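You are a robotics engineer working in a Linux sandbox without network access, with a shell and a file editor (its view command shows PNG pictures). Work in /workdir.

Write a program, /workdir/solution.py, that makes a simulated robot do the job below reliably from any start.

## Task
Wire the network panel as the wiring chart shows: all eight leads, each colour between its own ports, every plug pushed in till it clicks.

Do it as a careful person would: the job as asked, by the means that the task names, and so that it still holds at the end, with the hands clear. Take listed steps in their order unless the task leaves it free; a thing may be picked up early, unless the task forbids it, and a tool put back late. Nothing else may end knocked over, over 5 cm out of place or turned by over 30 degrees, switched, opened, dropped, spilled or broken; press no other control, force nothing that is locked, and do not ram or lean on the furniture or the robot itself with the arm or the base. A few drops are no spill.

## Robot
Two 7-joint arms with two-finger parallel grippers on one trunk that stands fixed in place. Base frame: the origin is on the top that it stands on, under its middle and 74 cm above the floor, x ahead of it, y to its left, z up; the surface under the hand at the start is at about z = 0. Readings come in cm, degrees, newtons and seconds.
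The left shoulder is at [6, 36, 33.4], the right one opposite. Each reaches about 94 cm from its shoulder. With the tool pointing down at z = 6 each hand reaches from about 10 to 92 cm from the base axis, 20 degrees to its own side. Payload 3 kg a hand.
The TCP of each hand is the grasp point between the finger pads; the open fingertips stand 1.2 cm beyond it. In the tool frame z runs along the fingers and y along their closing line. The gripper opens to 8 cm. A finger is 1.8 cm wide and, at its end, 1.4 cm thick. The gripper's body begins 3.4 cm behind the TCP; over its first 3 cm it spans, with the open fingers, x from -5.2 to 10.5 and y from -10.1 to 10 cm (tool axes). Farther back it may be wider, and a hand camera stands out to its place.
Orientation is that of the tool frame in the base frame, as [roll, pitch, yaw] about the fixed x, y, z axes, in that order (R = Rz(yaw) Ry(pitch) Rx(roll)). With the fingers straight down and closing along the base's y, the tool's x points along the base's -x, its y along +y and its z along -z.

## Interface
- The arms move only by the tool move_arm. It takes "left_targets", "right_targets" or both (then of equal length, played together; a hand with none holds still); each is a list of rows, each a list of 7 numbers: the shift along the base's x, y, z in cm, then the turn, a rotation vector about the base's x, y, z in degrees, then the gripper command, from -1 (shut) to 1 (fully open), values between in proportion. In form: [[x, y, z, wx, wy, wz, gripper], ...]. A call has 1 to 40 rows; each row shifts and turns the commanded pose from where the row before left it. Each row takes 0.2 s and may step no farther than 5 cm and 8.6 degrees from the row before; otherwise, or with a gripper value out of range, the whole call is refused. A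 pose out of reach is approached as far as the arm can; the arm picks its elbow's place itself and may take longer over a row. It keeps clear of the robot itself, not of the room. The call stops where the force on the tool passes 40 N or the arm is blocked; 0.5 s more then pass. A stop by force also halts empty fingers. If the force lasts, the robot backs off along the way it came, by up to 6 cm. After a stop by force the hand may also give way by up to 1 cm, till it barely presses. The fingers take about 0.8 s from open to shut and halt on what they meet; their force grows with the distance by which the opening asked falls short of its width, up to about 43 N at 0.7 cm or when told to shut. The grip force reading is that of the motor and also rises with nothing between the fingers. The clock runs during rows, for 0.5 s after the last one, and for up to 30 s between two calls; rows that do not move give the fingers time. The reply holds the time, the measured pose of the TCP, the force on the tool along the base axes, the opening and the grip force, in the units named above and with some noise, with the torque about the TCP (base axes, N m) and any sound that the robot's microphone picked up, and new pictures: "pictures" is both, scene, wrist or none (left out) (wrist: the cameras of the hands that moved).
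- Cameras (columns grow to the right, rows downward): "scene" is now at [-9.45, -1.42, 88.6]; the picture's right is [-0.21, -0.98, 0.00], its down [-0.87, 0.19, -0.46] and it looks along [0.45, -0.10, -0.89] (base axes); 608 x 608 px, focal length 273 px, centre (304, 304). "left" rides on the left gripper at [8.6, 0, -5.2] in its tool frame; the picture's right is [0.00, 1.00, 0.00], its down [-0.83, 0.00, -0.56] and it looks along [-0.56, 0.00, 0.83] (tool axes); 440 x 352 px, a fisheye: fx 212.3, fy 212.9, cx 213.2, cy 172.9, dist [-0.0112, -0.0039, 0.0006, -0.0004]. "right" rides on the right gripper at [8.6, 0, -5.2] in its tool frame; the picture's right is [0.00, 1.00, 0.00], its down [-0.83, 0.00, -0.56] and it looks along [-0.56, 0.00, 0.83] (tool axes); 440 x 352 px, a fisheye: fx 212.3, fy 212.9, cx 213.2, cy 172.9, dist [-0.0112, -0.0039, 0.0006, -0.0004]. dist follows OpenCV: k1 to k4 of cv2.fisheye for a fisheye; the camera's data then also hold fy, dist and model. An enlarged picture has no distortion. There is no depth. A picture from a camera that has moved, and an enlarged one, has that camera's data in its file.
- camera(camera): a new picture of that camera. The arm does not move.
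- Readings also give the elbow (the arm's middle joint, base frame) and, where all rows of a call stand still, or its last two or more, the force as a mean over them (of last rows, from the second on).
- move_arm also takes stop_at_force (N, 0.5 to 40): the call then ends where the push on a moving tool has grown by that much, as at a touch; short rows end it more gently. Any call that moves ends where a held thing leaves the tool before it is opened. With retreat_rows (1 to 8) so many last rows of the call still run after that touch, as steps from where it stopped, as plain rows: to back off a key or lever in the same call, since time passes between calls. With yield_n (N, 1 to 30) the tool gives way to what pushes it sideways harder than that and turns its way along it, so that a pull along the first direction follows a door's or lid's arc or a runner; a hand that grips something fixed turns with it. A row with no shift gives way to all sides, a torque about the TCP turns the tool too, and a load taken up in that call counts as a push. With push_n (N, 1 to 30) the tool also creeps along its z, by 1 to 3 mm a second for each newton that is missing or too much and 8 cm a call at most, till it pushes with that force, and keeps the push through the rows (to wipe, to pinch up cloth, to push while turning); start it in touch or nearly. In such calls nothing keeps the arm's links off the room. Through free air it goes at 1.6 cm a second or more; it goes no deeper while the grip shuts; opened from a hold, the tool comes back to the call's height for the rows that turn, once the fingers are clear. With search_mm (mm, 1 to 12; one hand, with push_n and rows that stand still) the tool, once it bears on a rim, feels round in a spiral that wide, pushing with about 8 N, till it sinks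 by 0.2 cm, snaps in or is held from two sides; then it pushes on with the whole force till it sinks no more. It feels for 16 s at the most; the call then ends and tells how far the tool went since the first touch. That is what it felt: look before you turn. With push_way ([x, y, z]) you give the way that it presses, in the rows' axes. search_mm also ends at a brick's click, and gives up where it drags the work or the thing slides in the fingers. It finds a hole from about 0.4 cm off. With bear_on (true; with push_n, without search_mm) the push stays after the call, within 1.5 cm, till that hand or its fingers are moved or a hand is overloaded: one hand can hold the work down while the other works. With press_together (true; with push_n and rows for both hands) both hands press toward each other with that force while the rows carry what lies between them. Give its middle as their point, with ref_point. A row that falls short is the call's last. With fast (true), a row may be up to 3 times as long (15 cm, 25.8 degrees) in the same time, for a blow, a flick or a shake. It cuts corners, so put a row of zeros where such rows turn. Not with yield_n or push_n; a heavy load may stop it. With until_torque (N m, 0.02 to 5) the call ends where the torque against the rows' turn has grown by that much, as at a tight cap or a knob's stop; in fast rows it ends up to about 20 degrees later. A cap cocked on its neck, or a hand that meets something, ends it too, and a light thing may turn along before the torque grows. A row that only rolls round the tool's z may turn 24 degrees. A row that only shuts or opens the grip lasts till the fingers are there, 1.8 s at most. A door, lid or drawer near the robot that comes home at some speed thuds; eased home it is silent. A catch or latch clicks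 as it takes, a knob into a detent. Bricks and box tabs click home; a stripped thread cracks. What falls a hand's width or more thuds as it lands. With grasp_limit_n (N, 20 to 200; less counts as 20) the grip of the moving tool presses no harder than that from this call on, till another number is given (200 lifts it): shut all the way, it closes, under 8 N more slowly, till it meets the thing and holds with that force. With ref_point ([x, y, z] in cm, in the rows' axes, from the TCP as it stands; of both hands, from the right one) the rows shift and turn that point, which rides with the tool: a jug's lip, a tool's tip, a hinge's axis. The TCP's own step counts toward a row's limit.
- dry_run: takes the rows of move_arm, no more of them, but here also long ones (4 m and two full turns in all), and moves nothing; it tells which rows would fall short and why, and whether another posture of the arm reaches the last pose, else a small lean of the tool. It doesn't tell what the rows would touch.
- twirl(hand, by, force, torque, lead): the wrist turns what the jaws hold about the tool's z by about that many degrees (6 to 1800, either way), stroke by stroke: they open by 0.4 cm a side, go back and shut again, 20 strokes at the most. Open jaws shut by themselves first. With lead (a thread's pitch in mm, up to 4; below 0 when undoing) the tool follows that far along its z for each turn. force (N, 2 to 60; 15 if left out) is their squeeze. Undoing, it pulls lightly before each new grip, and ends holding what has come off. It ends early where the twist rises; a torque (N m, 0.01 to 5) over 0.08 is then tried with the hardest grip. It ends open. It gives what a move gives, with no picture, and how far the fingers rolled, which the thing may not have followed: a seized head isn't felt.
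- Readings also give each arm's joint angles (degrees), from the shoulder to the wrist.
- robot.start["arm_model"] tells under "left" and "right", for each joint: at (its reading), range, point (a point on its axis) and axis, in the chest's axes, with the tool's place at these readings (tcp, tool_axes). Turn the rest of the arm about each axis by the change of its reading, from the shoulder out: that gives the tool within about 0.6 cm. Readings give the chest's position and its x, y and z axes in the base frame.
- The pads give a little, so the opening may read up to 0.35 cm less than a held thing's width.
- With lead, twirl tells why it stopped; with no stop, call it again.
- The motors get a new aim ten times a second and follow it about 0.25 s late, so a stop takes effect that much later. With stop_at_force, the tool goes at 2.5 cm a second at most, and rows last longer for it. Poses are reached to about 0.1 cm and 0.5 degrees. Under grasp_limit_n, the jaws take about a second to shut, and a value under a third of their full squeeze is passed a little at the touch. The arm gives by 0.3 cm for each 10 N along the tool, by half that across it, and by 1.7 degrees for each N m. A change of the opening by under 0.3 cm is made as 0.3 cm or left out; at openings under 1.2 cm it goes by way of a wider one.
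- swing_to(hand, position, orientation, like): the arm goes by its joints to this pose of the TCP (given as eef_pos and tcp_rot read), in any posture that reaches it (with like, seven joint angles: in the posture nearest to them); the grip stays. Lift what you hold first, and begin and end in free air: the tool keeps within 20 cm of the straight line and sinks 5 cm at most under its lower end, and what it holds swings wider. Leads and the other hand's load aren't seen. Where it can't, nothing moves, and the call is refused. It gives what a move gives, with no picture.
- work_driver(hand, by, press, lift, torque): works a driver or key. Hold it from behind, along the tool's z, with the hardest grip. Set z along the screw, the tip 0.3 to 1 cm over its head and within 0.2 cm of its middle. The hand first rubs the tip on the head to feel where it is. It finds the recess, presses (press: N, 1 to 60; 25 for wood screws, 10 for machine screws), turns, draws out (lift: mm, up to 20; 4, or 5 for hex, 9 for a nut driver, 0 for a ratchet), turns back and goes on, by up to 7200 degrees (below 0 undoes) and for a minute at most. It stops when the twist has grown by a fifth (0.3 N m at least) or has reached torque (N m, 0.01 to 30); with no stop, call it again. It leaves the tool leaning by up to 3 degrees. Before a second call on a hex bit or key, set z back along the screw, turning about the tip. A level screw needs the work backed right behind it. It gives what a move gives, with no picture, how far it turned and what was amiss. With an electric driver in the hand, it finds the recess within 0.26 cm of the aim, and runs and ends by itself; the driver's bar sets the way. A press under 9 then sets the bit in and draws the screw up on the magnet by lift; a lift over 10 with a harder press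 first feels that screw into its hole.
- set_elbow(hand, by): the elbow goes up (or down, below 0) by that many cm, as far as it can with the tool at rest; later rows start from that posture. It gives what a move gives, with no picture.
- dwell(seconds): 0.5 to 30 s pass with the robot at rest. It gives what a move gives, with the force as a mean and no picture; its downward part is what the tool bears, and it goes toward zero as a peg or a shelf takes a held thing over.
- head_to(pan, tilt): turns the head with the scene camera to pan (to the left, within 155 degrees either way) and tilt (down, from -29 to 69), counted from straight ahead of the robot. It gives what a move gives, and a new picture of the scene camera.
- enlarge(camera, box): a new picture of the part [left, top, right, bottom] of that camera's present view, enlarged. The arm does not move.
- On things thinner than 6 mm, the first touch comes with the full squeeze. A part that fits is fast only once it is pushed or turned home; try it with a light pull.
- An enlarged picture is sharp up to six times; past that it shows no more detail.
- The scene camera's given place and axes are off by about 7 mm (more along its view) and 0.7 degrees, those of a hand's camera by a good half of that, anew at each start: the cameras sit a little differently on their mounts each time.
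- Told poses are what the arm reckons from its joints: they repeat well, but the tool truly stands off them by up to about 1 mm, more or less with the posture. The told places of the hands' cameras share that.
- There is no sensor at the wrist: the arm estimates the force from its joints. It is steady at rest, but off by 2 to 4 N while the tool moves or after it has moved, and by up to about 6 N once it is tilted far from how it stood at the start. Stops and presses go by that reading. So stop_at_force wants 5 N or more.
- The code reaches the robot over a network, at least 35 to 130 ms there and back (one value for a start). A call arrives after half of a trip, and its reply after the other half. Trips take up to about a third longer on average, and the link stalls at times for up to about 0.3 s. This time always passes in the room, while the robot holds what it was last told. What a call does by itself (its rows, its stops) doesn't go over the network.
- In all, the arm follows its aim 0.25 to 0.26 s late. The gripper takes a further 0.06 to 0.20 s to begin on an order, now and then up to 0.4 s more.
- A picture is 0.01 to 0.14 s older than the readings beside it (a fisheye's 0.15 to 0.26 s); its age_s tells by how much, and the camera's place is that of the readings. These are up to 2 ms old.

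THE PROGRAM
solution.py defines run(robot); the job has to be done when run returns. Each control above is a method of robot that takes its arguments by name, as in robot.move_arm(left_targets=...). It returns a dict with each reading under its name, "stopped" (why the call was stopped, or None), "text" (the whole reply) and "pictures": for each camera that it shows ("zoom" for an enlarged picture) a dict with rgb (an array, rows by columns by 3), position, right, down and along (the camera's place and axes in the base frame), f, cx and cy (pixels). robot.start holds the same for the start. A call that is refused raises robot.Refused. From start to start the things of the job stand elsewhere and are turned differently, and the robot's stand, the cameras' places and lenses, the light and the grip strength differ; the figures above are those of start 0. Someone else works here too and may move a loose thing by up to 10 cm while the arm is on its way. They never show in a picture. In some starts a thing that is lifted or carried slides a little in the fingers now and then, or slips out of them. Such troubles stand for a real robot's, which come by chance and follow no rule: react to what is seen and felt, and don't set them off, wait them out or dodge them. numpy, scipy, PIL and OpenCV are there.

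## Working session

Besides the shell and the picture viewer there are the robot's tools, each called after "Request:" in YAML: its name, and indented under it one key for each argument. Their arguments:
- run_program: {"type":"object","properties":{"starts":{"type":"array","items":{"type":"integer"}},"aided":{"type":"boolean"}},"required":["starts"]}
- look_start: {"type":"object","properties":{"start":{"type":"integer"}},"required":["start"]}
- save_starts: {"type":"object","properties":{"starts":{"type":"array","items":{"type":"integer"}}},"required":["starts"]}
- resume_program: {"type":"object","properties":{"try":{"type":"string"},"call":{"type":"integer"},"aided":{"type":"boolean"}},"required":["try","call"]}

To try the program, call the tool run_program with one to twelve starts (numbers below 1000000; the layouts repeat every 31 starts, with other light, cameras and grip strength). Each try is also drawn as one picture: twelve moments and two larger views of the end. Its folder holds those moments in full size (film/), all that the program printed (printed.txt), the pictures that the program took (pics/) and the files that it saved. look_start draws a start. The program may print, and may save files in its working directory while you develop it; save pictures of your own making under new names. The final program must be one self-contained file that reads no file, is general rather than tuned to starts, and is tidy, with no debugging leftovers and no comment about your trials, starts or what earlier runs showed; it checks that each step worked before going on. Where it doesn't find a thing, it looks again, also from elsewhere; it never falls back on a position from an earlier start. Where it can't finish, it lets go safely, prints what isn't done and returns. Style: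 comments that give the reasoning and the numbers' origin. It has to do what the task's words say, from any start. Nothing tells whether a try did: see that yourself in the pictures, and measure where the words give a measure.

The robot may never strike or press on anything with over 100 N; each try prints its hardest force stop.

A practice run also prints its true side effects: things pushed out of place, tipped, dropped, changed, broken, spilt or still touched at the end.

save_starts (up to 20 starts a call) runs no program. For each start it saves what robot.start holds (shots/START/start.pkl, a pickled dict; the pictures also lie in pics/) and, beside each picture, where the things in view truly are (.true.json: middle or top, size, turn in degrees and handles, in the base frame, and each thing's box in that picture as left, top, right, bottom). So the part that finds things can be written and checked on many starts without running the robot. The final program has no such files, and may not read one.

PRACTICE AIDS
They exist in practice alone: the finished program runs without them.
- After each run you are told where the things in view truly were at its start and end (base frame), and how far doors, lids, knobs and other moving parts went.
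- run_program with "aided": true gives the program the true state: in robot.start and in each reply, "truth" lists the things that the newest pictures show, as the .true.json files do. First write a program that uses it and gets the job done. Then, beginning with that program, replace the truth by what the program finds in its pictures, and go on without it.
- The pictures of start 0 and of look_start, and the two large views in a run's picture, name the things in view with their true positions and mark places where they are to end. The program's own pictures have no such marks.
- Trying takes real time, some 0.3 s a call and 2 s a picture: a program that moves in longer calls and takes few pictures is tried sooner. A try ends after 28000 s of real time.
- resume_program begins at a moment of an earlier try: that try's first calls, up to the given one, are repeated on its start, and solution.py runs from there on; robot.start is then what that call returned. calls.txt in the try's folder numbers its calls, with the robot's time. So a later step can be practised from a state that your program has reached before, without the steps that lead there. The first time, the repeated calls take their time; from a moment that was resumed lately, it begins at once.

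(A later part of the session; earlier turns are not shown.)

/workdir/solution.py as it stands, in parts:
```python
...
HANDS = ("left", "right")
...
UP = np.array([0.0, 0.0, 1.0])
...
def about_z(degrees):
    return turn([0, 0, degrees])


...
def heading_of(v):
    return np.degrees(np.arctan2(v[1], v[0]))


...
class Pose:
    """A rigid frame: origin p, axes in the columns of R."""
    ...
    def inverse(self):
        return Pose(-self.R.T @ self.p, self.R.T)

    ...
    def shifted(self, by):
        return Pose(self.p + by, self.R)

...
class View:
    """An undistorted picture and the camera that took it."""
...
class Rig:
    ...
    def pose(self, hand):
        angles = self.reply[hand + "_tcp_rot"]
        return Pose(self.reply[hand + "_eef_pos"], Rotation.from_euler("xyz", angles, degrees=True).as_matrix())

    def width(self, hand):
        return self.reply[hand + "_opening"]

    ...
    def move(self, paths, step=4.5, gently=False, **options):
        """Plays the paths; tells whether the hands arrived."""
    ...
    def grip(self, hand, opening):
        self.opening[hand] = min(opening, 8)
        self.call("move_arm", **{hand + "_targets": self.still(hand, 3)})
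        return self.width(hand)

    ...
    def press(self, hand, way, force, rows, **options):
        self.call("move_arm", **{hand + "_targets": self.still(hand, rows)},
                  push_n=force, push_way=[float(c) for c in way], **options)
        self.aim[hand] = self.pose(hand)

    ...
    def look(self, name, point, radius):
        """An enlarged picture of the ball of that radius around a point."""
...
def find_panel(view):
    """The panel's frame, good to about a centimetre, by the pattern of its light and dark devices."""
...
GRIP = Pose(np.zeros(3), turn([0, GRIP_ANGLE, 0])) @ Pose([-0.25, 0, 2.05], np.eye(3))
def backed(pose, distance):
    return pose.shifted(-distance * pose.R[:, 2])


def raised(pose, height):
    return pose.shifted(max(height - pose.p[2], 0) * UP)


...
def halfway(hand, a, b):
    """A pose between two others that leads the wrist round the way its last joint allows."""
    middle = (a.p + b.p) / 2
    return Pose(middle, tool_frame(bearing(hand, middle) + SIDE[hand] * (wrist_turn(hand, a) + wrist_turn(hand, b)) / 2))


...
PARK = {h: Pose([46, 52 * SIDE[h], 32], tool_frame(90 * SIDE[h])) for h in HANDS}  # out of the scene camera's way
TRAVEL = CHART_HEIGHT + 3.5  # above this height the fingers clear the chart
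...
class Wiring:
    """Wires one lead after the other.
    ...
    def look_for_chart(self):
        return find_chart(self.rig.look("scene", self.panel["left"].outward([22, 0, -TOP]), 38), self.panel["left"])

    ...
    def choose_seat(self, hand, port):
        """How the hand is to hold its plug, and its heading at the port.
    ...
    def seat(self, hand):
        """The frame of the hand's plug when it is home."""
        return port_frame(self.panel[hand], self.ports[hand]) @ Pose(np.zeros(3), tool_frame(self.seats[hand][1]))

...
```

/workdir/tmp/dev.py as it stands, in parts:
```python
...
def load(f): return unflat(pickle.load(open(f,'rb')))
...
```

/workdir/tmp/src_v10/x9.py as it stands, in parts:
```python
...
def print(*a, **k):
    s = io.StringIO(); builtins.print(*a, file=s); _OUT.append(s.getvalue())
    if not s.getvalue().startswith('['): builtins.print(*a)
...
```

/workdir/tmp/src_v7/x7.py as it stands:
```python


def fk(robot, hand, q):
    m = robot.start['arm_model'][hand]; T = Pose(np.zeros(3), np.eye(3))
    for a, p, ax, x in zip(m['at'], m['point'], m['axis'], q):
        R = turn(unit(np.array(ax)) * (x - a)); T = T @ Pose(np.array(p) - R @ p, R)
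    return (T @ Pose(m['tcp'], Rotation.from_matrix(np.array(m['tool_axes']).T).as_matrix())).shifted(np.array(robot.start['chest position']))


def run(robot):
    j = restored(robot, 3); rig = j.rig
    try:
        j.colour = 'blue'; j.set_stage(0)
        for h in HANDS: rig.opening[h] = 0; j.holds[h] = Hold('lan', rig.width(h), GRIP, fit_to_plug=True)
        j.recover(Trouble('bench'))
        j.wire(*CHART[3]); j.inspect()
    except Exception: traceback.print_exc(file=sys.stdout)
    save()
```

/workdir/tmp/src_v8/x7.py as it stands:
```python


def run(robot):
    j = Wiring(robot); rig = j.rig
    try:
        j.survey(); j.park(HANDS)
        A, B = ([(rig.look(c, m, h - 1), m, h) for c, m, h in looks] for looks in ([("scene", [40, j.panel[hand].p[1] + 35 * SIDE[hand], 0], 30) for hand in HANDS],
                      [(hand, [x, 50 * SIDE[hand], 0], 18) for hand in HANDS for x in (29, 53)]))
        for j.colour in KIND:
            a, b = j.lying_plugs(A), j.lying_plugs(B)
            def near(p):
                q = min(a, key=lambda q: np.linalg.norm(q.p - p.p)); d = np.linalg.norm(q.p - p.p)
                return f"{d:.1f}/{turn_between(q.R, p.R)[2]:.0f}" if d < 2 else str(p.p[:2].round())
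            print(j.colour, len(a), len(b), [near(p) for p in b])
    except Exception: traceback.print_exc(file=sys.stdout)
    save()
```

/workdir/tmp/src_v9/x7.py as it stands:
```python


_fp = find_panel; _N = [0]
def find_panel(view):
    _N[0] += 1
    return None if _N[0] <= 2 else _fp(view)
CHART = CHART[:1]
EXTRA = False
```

```bash
cd /workdir; sed -n 880,1130p solution.py
```

```text
class Hold:
    """What a hand holds: a plug of some kind, or with none just any part of the lead."""

    def __init__(self, kind, width, grip=None, level=GRIP_ANGLE - 90, fit_to_plug=False):
        self.kind, self.width, self.fit_to_plug = kind, width, fit_to_plug
        self.grip = grip  # the plug's frame in the tool frame; None for one that was picked off the table
        self.level = level  # the hand's lean at which the plug lies level


def closing_lines(hand, kind, plug):
    """The lines along which the fingers can close on a hanging plug, each with the kind of hold that results."""
    lines = [unit(np.cross(plug.R[:, 2], about_z(SIDE[hand] * heading)[:, 0])) for heading in (90, 108, 126)]
    if kind == "power":
        return [(kind, line) for line in lines]
    axes = {"usb": plug.R[:, 1]} if kind == "usb" else {"lan": plug.R[:, 1], "lan across": plug.R[:, 0]}
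    return [(held, axis if axis @ lines[1] > 0 else -axis) for held, axis in axes.items()]


def plan_grips(hand, kind, seen, cord, holder, missed):
    """Ways to grip a hanging plug, best first: how awkward each is (up to 1: not at all), the hand's path and its hold.

    The block behind the fingers would push the cord, and with it the plug, ahead of it. Rolled by some 16
    degrees and coming in to one side, it passes beside the cord; the pads then right the plug.
    A hold at another angle or across is no use for plugging in, but lets the lead hang anew.
    `missed` tells how the cord ran, in the tool frame, at the grips that have failed."""
    z, plans = seen.R[:, 2], []
    pivot = Pose([0, 0, -1.75], np.eye(3))  # the pads' middle; the plug gives way to them by a millimetre or two
    for (held, y), flatter in itertools.product(closing_lines(hand, kind, seen), (0, 15, 30)):
        plug, outward = Pose(seen.p, np.column_stack([np.cross(y, z), y, z])), unit(np.cross(UP, y))
        hold = Hold(held, gripped_width(held), Pose(np.zeros(3), turn([0, flatter, 0])) @ GRIP,
                    GRIP_ANGLE + flatter - 90, fit_to_plug=held == kind and not flatter)
        rolled = []
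        for roll in range(-20, 21, 4) if hold.fit_to_plug else (-16, 0, 16):
            tool = plug @ pivot.nudged([-0.1, 0, 0.15, roll, 0, 0]) @ pivot.inverse() @ hold.grip.inverse()
            # Turned, leaning or rolled much farther than this, the arm meets the other one, the chart or the table.
            excess = [abs(wrap(SIDE[hand] * heading_of(outward) - 108)) - 32,
                      abs(np.degrees(np.arcsin(-tool.R[:, 2] @ outward)) - 42) - 22,
                      abs(np.degrees(np.arcsin(tool.R[2, 1]))) - 25, 8 * (4 - gap_between(tool, holder))]
            cost = (np.maximum(excess, 0) ** 2).sum() / 12 ** 2 + (roll / 23) ** 4 + 2 * crowding(tool, cord) ** 2
            cost += 0.25 * abs(outward[0]) + 4 * (not hold.fit_to_plug) + flatter / 30
            cost += sum(1.5 * np.exp(-((tool.inward(cord) - course) ** 2).sum(1).mean()) for course in missed)
            for entry in (-2.2, 0, 2.2):
                aside = tool.shifted(entry * y)
                ahead = max(crowding(aside.shifted(short * outward), cord) for short in (0, 1.5, 3))
                rolled.append((cost + 2 * ahead + 0.02 * abs(entry), [aside.shifted(6 * outward), aside, tool], hold))
        plans.append(min(rolled, key=lambda plan: plan[0]))
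    return sorted(plans, key=lambda plan: plan[0])


# ---------------------------------------------------------------- the job

# The wiring, copied from the chart and put in the order of work. At a front port the hand's camera
# comes down on the rear port behind it, so each front port is filled before the one behind.
CHART = [("white", "THERMOSTAT USB", "ROUTER USB"), ("green", "ROUTER LAN 2", "LOCK HUB LAN"),
         ("yellow", "MODEM LAN", "ROUTER WAN"), ("blue", "ROUTER LAN 1", "DOORBELL LAN"),
         ("black", "SUPPLY B", "ROUTER POWER"), ("black", "SUPPLY C", "LOCK HUB POWER"),
         ("black", "SUPPLY A", "MODEM POWER"), ("black", "SUPPLY D", "DOORBELL POWER")]

PARK = {h: Pose([46, 52 * SIDE[h], 32], tool_frame(90 * SIDE[h])) for h in HANDS}  # out of the scene camera's way
TRAVEL = CHART_HEIGHT + 3.5  # above this height the fingers clear the chart
OVER_CORDS = 10  # a tip that high over the panel clears the arches of the leads that are plugged in
CARRY = 42  # and so does a lead that hangs from this height
# The height at which a plug hangs for each hand to take it. The stage lies
# close before the left shoulder: that arm has room well below it or well above it.
HANG = {"left": 6, "right": 16}
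# From where each hand looks at that plug: its swing round the stage and its lean.
STATIONS = {"left": ((10, 20), (-40, 20), (-30, 42)), "right": ((-40, 22), (40, 22), (25, 42))}
MOST_TROUBLES, MOST_ROUNDS = 10, 4  # for each lead
MOST_SECONDS = 5000  # six times what the job takes


class Wiring:
    """Wires one lead after the other.

    A plug lying on the table can only be gripped from above, which is of no use for plugging
    it in. So one hand lifts the lead, the other takes the plug that then hangs down, and the
    first lets go and takes its own plug as that hangs in turn. Each then plugs in its end."""

    def __init__(self, robot):
        self.rig = Rig(robot)
        self.random = np.random.default_rng(0)  # so that no attempt merely repeats one that failed
        self.panel, self.panel_offsets = {}, {}  # the panel's frame as each hand measures it, and from the left one's
        self.bare = None  # a view of the panel before any plug is in, and its frame then
        self.table = self.chart = None  # the table's height and the chart's frame
        self.holds, self.seated, self.pops = {}, set(), 0  # what each hand holds, the ports filled, the pops accounted for
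        self.shunned = []  # where plugs lie from which their lead hung badly
        self.reach_on = dict.fromkeys(HANDS, 0.0)  # how much farther than seen each hand has to go for a hanging plug
        # Of the lead at hand: its colour, the point on the table over which it changes hands, each hand's
        # port and its way to meet that, and the grips that have failed, on the table and in the air.
        self.colour = self.stage = None
        self.ports, self.seats, self.failed, self.missed = {}, {}, [], []

    def go(self, paths, step=4.5, gently=False):
        if not self.rig.move(paths, step, gently):
            raise Trouble(self.rig.reply["stopped"] or "a hand fell short of its aim")

    def way_out(self, hand):
        """The path that backs an empty hand off whatever it was at, to where it can rise."""
        now, other = self.rig.pose(hand), self.rig.pose(OTHER[hand])
        clear = backed(now, 9 if now.p[2] < TRAVEL else 0)
        if min(gap_between(pose, other) for pose in (clear, raised(clear, TRAVEL))) > 0.5:
            return [clear]
        # Sideways out from under the other hand, but first off the cord that may lie between the fingers.
        clear = backed(now, 6 if gap_between(backed(now, 6), other) > -0.5 else 0)
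        return [clear, clear.shifted([0, 14 * SIDE[hand], 1.5])]

    def park(self, hands):
        """Takes empty hands out of the way."""
        rig, paths = self.rig, {}
        for hand in hands:
            if not rig.is_at(hand, PARK[hand]):
                out = self.way_out(hand)
                above = raised(out[-1], TRAVEL).shifted([0, 7 * SIDE[hand] * (OTHER[hand] in self.holds), 0])
                paths[hand] = out + [above, halfway(hand, above, PARK[hand]), PARK[hand]]
        if paths and not rig.move(paths):
            for hand in paths:  # a swing has to begin in free air
                rig.move({hand: [raised(rig.pose(hand), TRAVEL)]})
        for hand in hands:
            if rig.is_contorted(hand) or not rig.is_at(hand, PARK[hand]):
                rig.swing(hand, PARK[hand])

    # ------------------------------------------------------------ getting to know the place

    def survey(self):
        """Finds panel and chart; where either is not seen, the head turns and looks again."""
        self.park(HANDS)
        for pan in (None, 0, -25, 15):
            if pan is not None:
                self.rig.turn_head(pan, 60)
            self.chart = self.look_for_chart() if self.measure_panel() else None
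            if self.chart:
                return
        raise Trouble("the panel and its chart were not found")

    def measure_panel(self):
        """Finds the panel and calibrates the three cameras on its ports; tells whether that worked."""
        rig = self.rig
        rough = find_panel(rig.look("scene", [35, 0, 0], 55))
        if rough is None:
            return False
        close = self.look_at_panel(rough)
        _, seen, agreeing = adjust([close], rough)
        if agreeing < len(PORTS) / 2 or not all(self.calibrate(hand, seen) for hand in HANDS):
            return False
        panel = self.panel["left"]
        rig.gains["scene"] = rig.gains["scene"] * colour_gains([close], seen)
        error = close.told.inverse() @ panel @ seen.inverse() @ close.camera
        rig.camera_error["scene"] = np.append(error.p, turn_between(np.eye(3), error.R))
        self.table, self.bare = panel.p[2] - TOP, (self.look_at_panel(panel), panel)
        self.panel_offsets = {hand: panel.inverse() @ self.panel[hand] for hand in HANDS}
        return True

    def calibrate(self, hand, rough):
        rig, s, views = self.rig, SIDE[hand], []
        # Headings and leans far apart tell the camera's error from the panel's place.
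        for heading, lean, u, v, distance in [(150, -15, 8, 0, 25), (90, -5, 6, 8, 22), (0, 15, 6, 9, 21),
                                              (0, -22, 6, 0, 26), (0, 15, 6, -9, 21)]:
            point = rough.outward([u, s * v, 0])
            rig.move({hand: [rig.aimed_at(hand, point, distance, rough.R @ tool_frame(s * heading, lean))]})
            views.append(rig.look(hand, point, 13))
        self.park([hand])
        error, panel, agreeing = adjust(views, rough)
        if agreeing < 25:  # the five views show about 55
            return False
        rig.camera_error[hand], self.panel[hand] = error, panel
        rig.gains[hand] = rig.gains[hand] * colour_gains(views, panel)
        return True

    def look_at_panel(self, panel):
        return self.rig.look("scene", panel.outward([5, 0, 0]), 25)

    def look_for_chart(self):
        return find_chart(self.rig.look("scene", self.panel["left"].outward([22, 0, -TOP]), 38), self.panel["left"])

    def follow_panel(self):
        """Keeps track of the panel, which lies loose; returns the view that shows it, or None."""
        view = self.look_at_panel(self.panel["left"])
        now = refind_panel(view, self.panel["left"], *self.bare)
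        rough = None if now else find_panel(self.rig.look("scene", [35, 0, 0], 55))
        if rough:
            rough.p[2] = self.table + TOP
            view = self.look_at_panel(rough)
            now = refind_panel(view, rough, *self.bare)
        if now:
            self.panel = {hand: now @ self.panel_offsets[hand] for hand in HANDS}
            return view
        return None

    def inspect(self):
        """Checks that no plug has been pulled out again, which the microphone hears as a pop."""
        self.park(HANDS)
        view, popped = self.follow_panel(), self.rig.heard("pop") > self.pops
        self.chart, self.pops = self.look_for_chart() or self.chart, self.rig.heard("pop")
        for name in sorted(self.seated) if view else ():
            if emptiness(view, self.panel["left"], *self.bare, name) > (0.55 if popped else 0.85):
                print(f"the plug has come out of {name}")
                self.seated.remove(name)

    def ground(self, points, margin):
        """The height of table, panel, plugged-in plugs, chart or wall under these points, or within `margin` of them."""
        u, v, _ = np.moveaxis(self.panel["left"].inward(points), -1, 0)
        height = np.where((abs(u - 4.5) < 10 + margin) & (abs(v) < 19 + margin), TOP, 0)
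        for name in self.seated:
            near = np.hypot(u - PORTS[name][0], v - PORTS[name][1]) < 0.75 + margin
            height = np.where(near, TOP + BODY_LENGTH + BOOT_LENGTH, height)
        behind, across, _ = np.moveaxis(self.chart.inward(points), -1, 0)
        sheet = np.minimum((behind + margin) * np.tan(np.radians(CHART_SLOPE)), CHART_HEIGHT)
        height = np.maximum(height, np.where(abs(across) < CHART_HALF_WIDTH + margin, sheet, 0))
        # The table reaches 70 cm ahead and 21 cm beyond the chart's foot at least; then a wall may rise.
        return np.where(points[..., 0] + margin > max(70, self.chart.p[0] + 21), 100, height)

    def is_clear(self, tool, margin):
        points = tool.outward(HAND_POINTS)
        return (points[:, 2] > self.ground(points, margin) + 0.3).all()

    def has_room_on_table(self, tool, opening, margin):
        """Whether the hand is clear there, and both its fingers come down on the table."""
        tips = tool.outward([(x, side * (opening / 2 + y), 1.2) for x in (-0.9, 0.9) for y in (0, 1.4) for side in (1, -1)])
        return self.is_clear(tool, margin) and not self.ground(tips, margin / 2).any()

    # ------------------------------------------------------------ picking a lead off the table

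    def spots(self, view, kind, middle, half, per_cm):
        """Plugs of the lead's colour (with no kind: stretches of its cord) on the free table around a point."""
        frame = Pose([*middle[:2], self.table + (0.6 if kind else 0.25)], np.eye(3))
        grid = level_grid(frame, (-half - 3, half + 3), (-half - 3, half + 3), per_cm)
        # A place counts where neither it nor the line of sight to it meets the panel or the chart.
        toward = (view.camera.p - grid) / (view.camera.p[2] - grid[..., 2:])
        free = np.all([self.ground(grid + height * toward, 0.5) <= height for height in (0, 2.5, 6, 12, 24)], axis=0)
        inner = (abs(grid - frame.p).max(2) < half) & (abs(grid[..., 1] - self.bare[1].p[1]) < 58)  # the table is 130 wide
        return lying_spots(view, self.colour, kind, grid, free & inner & view.holds(view.project(grid), 25))

    def from_above(self, spot, kind, lean, skew):
        """The hand's pose that grips at a spot. Beside a plug the fingertips stay over any cord that lies there."""
        a = np.radians(abs(lean))
        gap = (0.25 if lean else 0.45) if kind else 0.2
        height = self.table + gap + 1.2 * np.cos(a) + 0.9 * np.sin(a)
        return Pose([*spot.p[:2], height], tool_frame(heading_of(spot.R[:, 0]) + skew, lean))

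    def approach(self, hand, tool):
        above = raised(leaning(tool, 0), TRAVEL)
        return [halfway(hand, self.rig.aim[hand], above), above, raised(tool, 10)]

    def way_to(self, spot, kind, skews):
        """A hand that can grip at this spot, with its lean and its skew to the lead; or None.

        Upright, a hand reaches neither near its shoulder nor near the chart. Skewed, it keeps
        off the headings that its last joint can't take, and the pads then turn the plug."""
        if any(np.linalg.norm(spot.p[:2] - place) < 1.5 for place in self.failed):
            return None
        hands = sorted(HANDS, key=lambda h: -SIDE[h] * (spot.p[1] - self.panel[h].p[1]))
```

```bash
cd /workdir; cat mk; ls src; cat src/x7.py 2>/dev/null | head -60; grep -n "^CHART\b" -A10 solution.py; grep -n "^PLUGS" -A10 solution.py; grep -n "^GRIP\b" -B2 -A3 solution.py
```

```text
#!/bin/sh
cd /workdir
if [ "$1" = final ]; then cat src/[a-w]_*.py > solution.py; else cat src/[a-w]_*.py src/x9.py $@ > solution.py; fi
python -m pyflakes solution.py 2>/dev/null; python -c "import ast;ast.parse(open('solution.py').read())"
a_base.py
b_panel.py
c_plug.py
d_table.py
e_job.py
x0.py
x1.py
x2.py
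x3.py
x4.py
x5.py
x6.py
x7.py
x8.py
x9.py


EXTRA = False
_survey = Wiring.survey
def survey(self):
    global CHART
    _survey(self)
    CHART = CHART[-1:] if self.panel['left'].p[1] < -15 else CHART[2:3]
Wiring.survey = survey
def let_go(self, hand):
    rig = self.rig; p = rig.pose(hand).p
    def see(): 
        if self.ports[hand] == 'MODEM LAN': rig.look('scene', p + 3 * UP, 13); rig.look(hand, p, 9); P('see', rig.pose(hand).p.round(1), rig.width(hand), rig.reply[hand + '_ft_force'], [t['centre'] for t in (rig.reply['truth']['things'] if isinstance(rig.reply['truth'], dict) else rig.reply['truth']) if t['name'] == 'yellow network plug'])
    see(); rig.grip(hand, self.holds.pop(hand).width + 0.7); see()
    rig.move({hand: [rig.pose(hand).shifted(2.8 * UP)]}); see()
    if self.ports[hand] == 'MODEM LAN':
        for k in range(3): rig.move({hand: [backed(rig.aim[hand], 3)]}); see()
    self.park([hand])
Wiring.let_go = let_go
MOST_ROUNDS = 1; MOST_TROUBLES = 3
933:CHART = [("white", "THERMOSTAT USB", "ROUTER USB"), ("green", "ROUTER LAN 2", "LOCK HUB LAN"),
934-         ("yellow", "MODEM LAN", "ROUTER WAN"), ("blue", "ROUTER LAN 1", "DOORBELL LAN"),
935-         ("black", "SUPPLY B", "ROUTER POWER"), ("black", "SUPPLY C", "LOCK HUB POWER"),
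936-         ("black", "SUPPLY A", "MODEM POWER"), ("black", "SUPPLY D", "DOORBELL POWER")]
937-
938-PARK = {h: Pose([46, 52 * SIDE[h], 32], tool_frame(90 * SIDE[h])) for h in HANDS}  # out of the scene camera's way
939-TRAVEL = CHART_HEIGHT + 3.5  # above this height the fingers clear the chart
940-OVER_CORDS = 10  # a tip that high over the panel clears the arches of the leads that are plugged in
941-CARRY = 42  # and so does a lead that hangs from this height
942-# The height at which a plug hangs for each hand to take it. The stage lies
943-# close before the left shoulder: that arm has room well below it or well above it.
461:PLUGS = {"lan": ((1.3, 1.5), (0.8, 1.17, 1.3)),
462-         "lan across": ((1.5, 1.3), (1.17, 0.8, 1.3)),  # the same plug, held by its broad faces
463-         "usb": ((1.0, 1.6), (0.45, 1.2, 0.9)),
464-         "power": ((1.2, 1.2), (0.55, 0.55, 0.95))}
465-KIND = {"white": "usb", "yellow": "lan", "green": "lan", "blue": "lan", "black": "power"}
466-
467-
468-def plug_parts(kind):
469-    """The corners of three convex solids: body, boot and tip."""
470-    def ring(x, y, z, radius):  # a rectangle with rounded corners; a circle where they meet
471-        a = np.radians(np.arange(7.5, 360, 15))
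821-# camera stays 1 cm above the panel; 2.05 cm behind the front face the fingertips stay 0.5 cm above it.
822-GRIP_ANGLE = 33
823:GRIP = Pose(np.zeros(3), turn([0, GRIP_ANGLE, 0])) @ Pose([-0.25, 0, 2.05], np.eye(3))
824-
825-
826-def backed(pose, distance):
```

```bash
cd /workdir; cat src/x9.py | head -60; ls shots | head -40; python - <<'E'
import json,glob
f=sorted(glob.glob('shots/*/pics/*scene*.true.json'))[0]
d=json.load(open(f))
print(f)
t=d['things'] if isinstance(d,dict) else d
for x in t[:40]: print({k:v for k,v in x.items()})
E
ls runs/060_start324/film; tail -3 <(ls runs/060_start324/pics)
```

```text
# ======== development only
import pickle, time, traceback, sys
LOG = []
def flat(o):
    if isinstance(o, (View, Pose)): return {'_': type(o).__name__, **{k: flat(v) for k, v in o.__dict__.items()}}
    if isinstance(o, dict): return {k: flat(v) for k, v in o.items()}
    if isinstance(o, (list, tuple)): return [flat(v) for v in o]
    return o
def dgrip(g):
    t = g.inward([0,0,0]); return f"a{np.degrees(np.arctan2(g.R[0,2], g.R[2,2])):.1f} tcp{t.round(2)}"
def descr(p):
    z=p.R[:,2]; return f"{p.p.round(1)} ax{np.degrees(z[:2]).round(0)} hd{heading_of(p.R[:,0]):.0f}"
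JOB = []
def P(*a): print(f"[{JOB[0].rig.reply['clock']:.0f}s c{JOB[0].rig.n}]", *a)
_call = Rig.call
def call(self, control, **a):
    was = np.round(self.reply[a['hand'] + '_joint angles']).astype(int) if 'hand' in a else 0
    self.n = getattr(self, 'n', 0) + 1; t = time.time(); r = _call(self, control, **a)
    self.spent = getattr(self, 'spent', {}); self.spent[control] = round(self.spent.get(control, 0) + time.time() - t)
    if control == 'swing_to': P('swing', a['hand'], was, np.round(r[a['hand'] + '_joint angles']).astype(int))
    if control == 'set_elbow': P('elbow', a['hand'], was, np.round(r[a['hand'] + '_joint angles']).astype(int), (self.pose(a['hand']).p - self.aim[a['hand']].p).round(2), r['text'].splitlines()[0][:80])
    for l in r['text'].splitlines():
        if l.startswith('heard') and 'snap' not in l: P(l)
    if control != 'dry_run' and r['stopped'] and 'sank' not in r['stopped']: P('STOP', r['stopped'][:110])
    return r
Rig.call = call
_reaches = Rig.reaches
def reaches(self, paths):
    ok = _reaches(self, paths)
    if not ok and sys._getframe(1).f_code.co_name != 'way_to': P('no reach', sys._getframe(1).f_code.co_name, {h: p[-1].p.round(0).tolist() for h, p in paths.items()}, ' '.join(l for l in self.reply['text'].splitlines() if 'short' in l)[:300] if sys._getframe(1).f_code.co_name == 'choose_grip' else '')
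    return ok
Rig.reaches = reaches
_move = Rig.move
def move(self, paths, *a, **k):
    ok = _move(self, paths, *a, **k)
    if not ok:
        P('  text:', ' | '.join(l for l in self.reply['text'].splitlines() if not l.startswith(('left_', 'right_', 'clock', 'chest', 'head', 'stop', 'heard')) and 'allow' not in l)[:250])
        for h, p in paths.items(): P('short', sys._getframe(2 if sys._getframe(1).f_code.co_name == 'go' else 1).f_code.co_name, h, p[-1].p.round(1), (self.pose(h).p - p[-1].p).round(1), turn_between(p[-1].R, self.pose(h).R).round(0), np.round(self.reply['left_joint angles']).astype(int), np.round(self.reply['right_joint angles']).astype(int))
    return ok
Rig.move = move
_look = Rig.look
def look(self, name, point, radius):
    v = _look(self, name, point, radius); j = JOB[0]
    LOG.append(dict(tag=sys._getframe(1).f_code.co_name, name=name, view=v, point=np.array(point), n=self.n, colour=getattr(j, 'colour', None),
                    tool=self.pose(name) if name != 'scene' else None, truth=self.reply.get('truth'), fits=[]))
    return v
Rig.look = look
_fit = fit_plug
def fit_plug(sights, guess, *a, **k):
    r = _fit(sights, guess, *a, **k); LOG[-1]['fits'].append((sights[0].kind, guess, *r)); return r
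_press = Rig.press
def press(self, hand, way, force, rows, **o):
    n = self.heard('snap'); _press(self, hand, way, force, rows, **o); j = JOB[0]
    e = j.seat(hand).inverse() @ self.pose(hand) @ j.holds[hand].grip
    P('   press', force, 'search' if 'search_mm' in o else '', 'off', e.p[:2].round(2), 'depth', round(j.depth(hand), 2), turn_between(np.eye(3), e.R).round(1), 'SNAP' if self.heard('snap') > n else '')
Rig.press = press
def wrapm(name, after):
    f = getattr(Wiring, name)
0
1
10
11
12
13
14
15
16
17
18
19
2
3
4
5
6
7
8
9
shots/0/pics/000_scene.true.json
{'name': 'yellow network lead', 'centre': [42.9, 17.8, 0.2], 'corners': [[32.9, 16.1, 0.7], [32.9, 16.1, 0.7], [52.9, 20.4, 0.7], [52.9, 20.4, 0.7]], 'top_z': 0.7, 'box': [214, 277, 231, 321]}
{'name': 'yellow network plug', 'centre': [30.8, 15.6, 0.7], 'size': [1.5, 1.3, 4.8], 'yaw': -78.0, 'tilt': 90, 'foot_top_z': [0.0, 1.3], 'box': [228, 320, 235, 333]}
{'name': 'yellow network plug', 'centre': [55.0, 20.9, 0.7], 'size': [1.5, 1.3, 4.8], 'yaw': -78.0, 'tilt': 90, 'foot_top_z': [0.0, 1.3], 'box': [209, 267, 215, 277]}
{'name': 'white usb lead', 'centre': [36.7, 24.4, 0.3], 'corners': [[27.1, 27.4, 0.5], [46.1, 21.1, 0.5], [46.1, 21.1, 0.5], [27.1, 27.4, 0.5]], 'top_z': 0.6, 'box': [196, 292, 215, 342]}
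{'name': 'white usb plug', 'centre': [25.2, 27.8, 0.5], 'size': [1.6, 1.0, 4.4], 'yaw': -102.0, 'tilt': 90, 'foot_top_z': [0.0, 1.0], 'box': [193, 342, 200, 355]}
{'name': 'white usb plug', 'centre': [48.0, 20.4, 0.5], 'size': [1.6, 1.0, 4.4], 'yaw': -109.0, 'tilt': 90, 'foot_top_z': [0.0, 1.0], 'box': [211, 282, 218, 293]}
{'name': 'black power lead', 'centre': [32.0, 23.9, 0.4], 'corners': [[21.7, 23.0, 0.6], [21.7, 23.0, 0.6], [42.3, 24.1, 0.7], [42.3, 24.1, 0.7]], 'top_z': 0.7, 'box': [200, 302, 214, 355]}
{'name': 'black power plug', 'centre': [19.6, 22.8, 0.6], 'size': [1.2, 1.2, 4.5], 'yaw': -83.0, 'tilt': 90, 'foot_top_z': [0.0, 1.2], 'box': [210, 355, 215, 368]}
{'name': 'black power plug', 'centre': [44.3, 24.1, 0.7], 'size': [1.2, 1.2, 4.5], 'yaw': -91.0, 'tilt': 87, 'foot_top_z': [-0.1, 1.4], 'box': [203, 292, 207, 303]}
{'name': 'black power lead', 'centre': [25.9, 26.0, 0.9], 'corners': [[16.9, 20.9, 0.6], [16.9, 20.9, 0.6], [34.7, 31.4, 0.6], [34.7, 31.4, 0.6]], 'top_z': 1.9, 'box': [185, 325, 219, 368]}
{'name': 'black power plug', 'centre': [15.1, 20.0, 0.6], 'size': [1.2, 1.2, 4.5], 'yaw': 115.0, 'tilt': 90, 'foot_top_z': [-0.2, 1.4], 'box': [218, 368, 226, 379]}
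{'name': 'black power plug', 'centre': [36.4, 32.6, 0.6], 'size': [1.2, 1.2, 4.5], 'yaw': 125.0, 'tilt': 90, 'foot_top_z': [-0.2, 1.4], 'box': [177, 317, 186, 326]}
{'name': 'blue network lead', 'centre': [32.0, -30.8, 0.2], 'corners': [[21.8, -30.8, 0.7], [42.2, -30.8, 0.7], [42.2, -30.8, 0.7], [21.8, -30.8, 0.7]], 'top_z': 0.7, 'box': [349, 277, 368, 324]}
{'name': 'blue network plug', 'centre': [19.6, -30.8, 0.7], 'size': [1.5, 1.3, 4.8], 'yaw': -90.0, 'tilt': 90, 'foot_top_z': [0.0, 1.3], 'box': [365, 324, 373, 337]}
{'name': 'blue network plug', 'centre': [44.4, -30.8, 0.7], 'size': [1.5, 1.3, 4.8], 'yaw': -90.0, 'tilt': 90, 'foot_top_z': [0.0, 1.3], 'box': [346, 266, 352, 277]}
{'name': 'green network lead', 'centre': [38.5, -39.1, 0.2], 'corners': [[28.4, -39.8, 0.7], [48.7, -38.4, 0.7], [48.7, -38.4, 0.7], [28.4, -39.8, 0.7]], 'top_z': 0.7, 'box': [363, 260, 385, 303]}
00_0s.png
01_41s.png
02_82s.png
03_121s.png
04_175s.png
05_246s.png
06_346s.png
07_478s.png
08_666s.png
09_779s.png
10_913s.png
11_1043s.png
694_zoom.png
695_zoom.json
695_zoom.png
```

View /workdir/runs/060_start324/film.png

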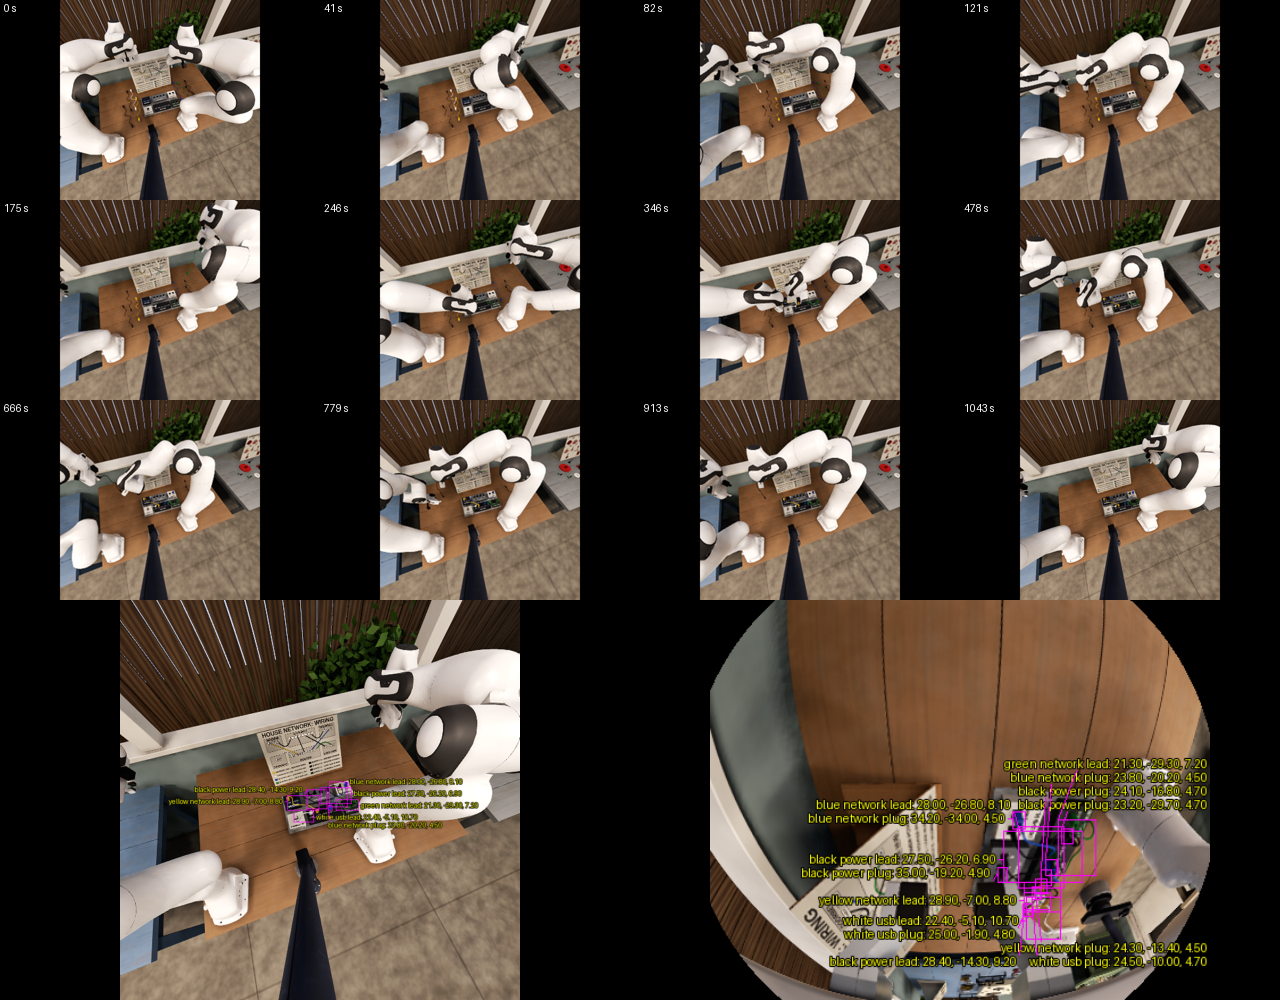

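```bash
cd /workdir; cat > tmp/bench324.py <<'E'


def things(robot):
    r = robot.camera(camera="scene")
    t = r.get("truth"); t = t["things"] if isinstance(t, dict) else t
    return [x for x in t if x["name"].endswith("plug")]


def run(robot):
    pics = {}
    for n in ("left", "right", "scene"):
        pics.update(robot.camera(camera=n)["pictures"])
    r = robot.dwell(seconds=0.5)
    robot.start.update({k: v for k, v in r.items() if k != "pictures"}); robot.start["pictures"] = pics
    job = Wiring(robot); rig = job.rig
    for x in things(robot): print(x["name"], x["centre"], x.get("tilt"), x.get("foot_top_z"))
    panel = Pose([24.1, -16.8, 3.4], about_z(-4.0))
    job.panel = {h: panel for h in HANDS}; job.table = 0.0
    job.chart = job.look_for_chart(); print("chart", job.chart and job.chart.p)
    hand = "right"; job.colour = "black"
    job.ports = {"right": "SUPPLY C", "left": "LOCK HUB POWER"}
    job.seats = {"right": job.choose_seat(hand, "SUPPLY C") if job.chart else ("power", 0)}; print(job.seats)
    def show(tag):
        x = min(things(robot), key=lambda x: np.hypot(x["centre"][0] - 35, x["centre"][1] + 19.2))
        print(tag, x["centre"], x.get("tilt"), x.get("foot_top_z"), rig.pose(hand).p.round(2), rig.width(hand), rig.reply[hand + "_ft_force"], rig.sounds)
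    tool = job.seat(hand) @ GRIP.inverse()
    rig.opening[hand] = 2.1
    above = raised(backed(tool, 9), TRAVEL)
    rig.move({hand: [PARK[hand], halfway(hand, PARK[hand], above), above, backed(tool, 9)]})
    rig.look(hand, job.seat(hand).p + UP, 4.5); show("near")
    rig.move({hand: [backed(tool, 3)]}); rig.move({hand: [tool]}, step=1); show("at")
    rig.grip(hand, 0); show("gripped")
    rig.press(hand, -UP, 20, 8, yield_n=3); show("pressed")
    rig.press(hand, -UP, 28, 8, yield_n=3); show("pressed hard")
    rig.move({hand: [rig.pose(hand).shifted(1.3 * UP)]}, step=0.3); show("eased")
    rig.move({hand: [rig.pose(hand).shifted(2.5 * UP)]}, step=0.3); show("pulled")
E
cat tmp/final_v10.py tmp/bench324.py > solution.py
```

```text
(no output)
```

Request:
resume_program:
  try: "060_start324"
  call: 638
  aided: true

```text
start 324: the program ran to its end; ended at 1041 s after 22 calls; force stops 0; side effects: np black1 lead b is still touched; picture: runs/061_start324/film.png
truly, at the start (base frame, cm): yellow network lead middle [30.3, 7.9, 0.2]; yellow network plug middle [18.0, 9.6, 0.7], turned -96.0 degrees; yellow network plug middle [42.7, 7.0, 0.7], turned -96.0 degrees; white usb lead middle [43.0, 10.4, 0.2]; white usb plug middle [30.8, 10.3, 0.5], turned -90.0 degrees; white usb plug middle [55.1, 10.5, 0.5], turned -90.0 degrees; black power lead middle [42.8, 15.1, 0.2]; black power plug middle [30.6, 15.2, 0.6], turned -90.0 degrees; black power plug middle [55.0, 15.0, 0.6], turned -90.0 degrees; black power lead middle [25.7, 19.7, 0.2]; black power plug middle [13.7, 17.2, 0.6], turned -78.0 degrees; black power plug middle [37.6, 22.2, 0.6], turned -78.0 degrees; blue network lead middle [36.8, -40.8, 0.2]; blue network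 plug middle [24.4, -40.4, 0.7], turned -92.0 degrees; blue network plug middle [49.2, -41.2, 0.7], turned -92.0 degrees; green network lead middle [34.3, -47.9, 0.2]
truly, at the end (base frame, cm): yellow network lead middle [29.0, -7.0, 8.9]; yellow network plug middle [24.3, -13.4, 4.5], turned 86.0 degrees; yellow network plug middle [36.3, -1.0, 4.5], turned -93.0 degrees; white usb lead middle [22.4, -5.1, 10.7]; white usb plug middle [25.0, -1.9, 4.8], turned 87.0 degrees; white usb plug middle [24.5, -10.0, 4.7], turned -95.0 degrees; black power lead middle [27.7, -25.4, 8.6]; black power plug middle [23.2, -29.7, 4.7], turned 53.0 degrees; black power plug middle [34.9, -19.3, 7.7], turned -60.0 degrees; black power lead middle [28.6, -14.6, 9.9]; black power plug middle [24.1, -16.8, 4.7], turned 121.0 degrees; black power plug middle [35.3, -15.7, 4.7], turned -133.0 degrees; blue network lead middle [28.2, -26.8, 8.9]; blue network plug middle [34.2, -33.9, 4.5], turned 86.0 degrees; blue network plug middle [23.8, -20.2, 4.5], turned -92.0 degrees; green network lead middle [21.3, -29.3, 7.2]
yellow network plug [24.3, -13.4, 4.5] 1 [2.1, 6.9]
yellow network plug [36.3, -1.0, 4.5] 0 [2.1, 6.9]
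white usb plug [25.0, -1.9, 4.8] 3 [2.5, 7.0]
white usb plug [24.5, -10.0, 4.7] 1 [2.5, 6.9]
black power plug [23.2, -29.7, 4.7] 1 [2.4, 6.9]
black power plug [35.0, -19.4, 4.7] 4 [2.5, 7.0]
black power plug [24.1, -16.8, 4.7] 0 [2.5, 6.9]
black power plug [35.3, -15.7, 4.7] 1 [2.5, 6.9]
blue network plug [34.2, -33.9, 4.5] 0 [2.1, 6.9]
blue network plug [23.8, -20.2, 4.5] 0 [2.1, 6.9]
chart [ 48.14373597 -17.04756577   0.        ]
{'right': ('power', 0)}
near [35.0, -19.4, 4.7] 4 [2.5, 7.0] [ 40.21 -19.73  13.04] 2.09 [0.5, -2.3, 1.5] []
at [35.0, -19.4, 4.7] 4 [2.5, 7.0] [ 35.41 -19.41   5.49] 2.09 [0.7, -1.6, 3.5] []
gripped [35.0, -19.3, 4.7] 3 [2.5, 7.0] [ 35.41 -19.36   5.48] 1.1 [0.4, 1.1, 2.3] []
pressed [35.0, -19.3, 4.7] 3 [2.4, 7.0] [ 35.42 -19.34   5.42] 1.1 [-1.6, -2.5, 19.4] []
pressed hard [35.1, -19.3, 4.7] 1 [2.4, 6.9] [ 35.47 -19.35   5.4 ] 1.1 [-0.9, -2.6, 27.3] []
eased [35.1, -19.3, 5.0] 2 [2.7, 7.2] [ 35.46 -19.38   5.72] 1.1 [7.1, 2.8, -7.4] []
pulled [34.9, -19.3, 7.7] 1 [5.5, 10.0] [ 35.31 -19.36   8.46] 1.1 [1.2, -0.7, 0.2] ['heard: pop']
```

```bash
cd /workdir; cp tmp/final_v10.py solution.py; cmp solution.py runs/060_start324/solution.py && echo restored
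ls runs | sed 's/.*start//' | sort -n | uniq | tr '\n' ' '; echo
python - <<'E'
import json,glob,numpy as np
for s in range(20):
    d=json.load(open(f'shots/{s}/pics/000_scene.true.json'))
    t=d['things'] if isinstance(d,dict) else d
    print(s,[(x['name'],x['centre'],x.get('yaw')) for x in t if 'plug' not in x['name'] and 'lead' not in x['name']][:3])
E
```

```text
restored
0 1 2 3 5 7 13 14 20 21 22 23 24 25 26 27 28 29 30 31 32 33 34 35 36 37 38 39 40 41 42 43 44 45 46 62 63 66 68 75 76 79 80 93 95 96 98 100 101 102 103 104 105 106 107 108 109 110 112 125 126 127 128 130 143 156 157 159 161 163 164 166 169 171 173 186 188 189 191 193 196 198 199 200 201 203 205 217 218 219 220 221 222 223 226 231 232 250 311 313 316 320 324 328 331 333 334 338 
0 []
1 []
2 []
3 []
4 []
5 []
6 []
7 []
8 []
9 []
10 []
11 []
12 []
13 []
14 []
15 []
16 []
17 []
18 []
19 []
```

```bash
cd /workdir; timeout 100 python - <<'E'
import json,glob,numpy as np,importlib.util
from PIL import Image
import solution as S
seen={28,24,14,3,6,21,23,10,18,1}
done={}
for d in sorted(glob.glob('runs/*_start*'),reverse=True):
    s=int(d.split('start')[1]); L=s%31
    if L in done: continue
    for f in sorted(glob.glob(d+'/pics/*_zoom.json'))[:1]:
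        j=json.load(open(f)); j['rgb']=np.array(Image.open(f[:-5]+'.png').convert('RGB'))
        try: p=S.find_panel(S.View(j))
        except Exception as e: p=None
        if p is not None: done[L]=(p.p[:2].round(0),round(S.heading_of(p.R[:,0])))
for L in sorted(done,key=lambda L:done[L][0][1]): print(L,done[L],'final ran' if L in seen else '')
E
rm -rf __pycache__
```

```text
24 (array([ 33., -23.]), -5) final ran
14 (array([ 24., -16.]), -3) final ran
16 (array([ 32., -15.]), 6) 
29 (array([ 29., -14.]), -2) 
10 (array([ 28., -13.]), -1) final ran
1 (array([ 33., -13.]), 11) final ran
7 (array([ 32., -13.]), 6) 
8 (array([ 32., -13.]), -3) 
30 (array([ 32., -12.]), -4) 
25 (array([ 26., -12.]), 2) 
15 (array([ 30., -12.]), 3) 
13 (array([ 21., -12.]), 4) 
17 (array([ 26., -12.]), 2) 
3 (array([ 33., -11.]), 3) final ran
4 (array([32., -9.]), 2) 
2 (array([34., -8.]), -1) 
0 (array([26., -7.]), -1) 
20 (array([24., -5.]), 8) 
23 (array([25., -4.]), -3) final ran
6 (array([33., -4.]), -1) final ran
27 (array([34., -4.]), -2) 
19 (array([28., -4.]), 2) 
22 (array([30., -3.]), -4) 
12 (array([26., -3.]), -2) 
11 (array([27., -3.]), 0) 
28 (array([28., -2.]), 0) final ran
26 (array([28., -2.]), -5) 
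18 (array([27., -1.]), 1) final ran
21 (array([32., -0.]), -3) final ran
9 (array([32.,  2.]), 5) 
5 (array([32.,  3.]), 5) 
```

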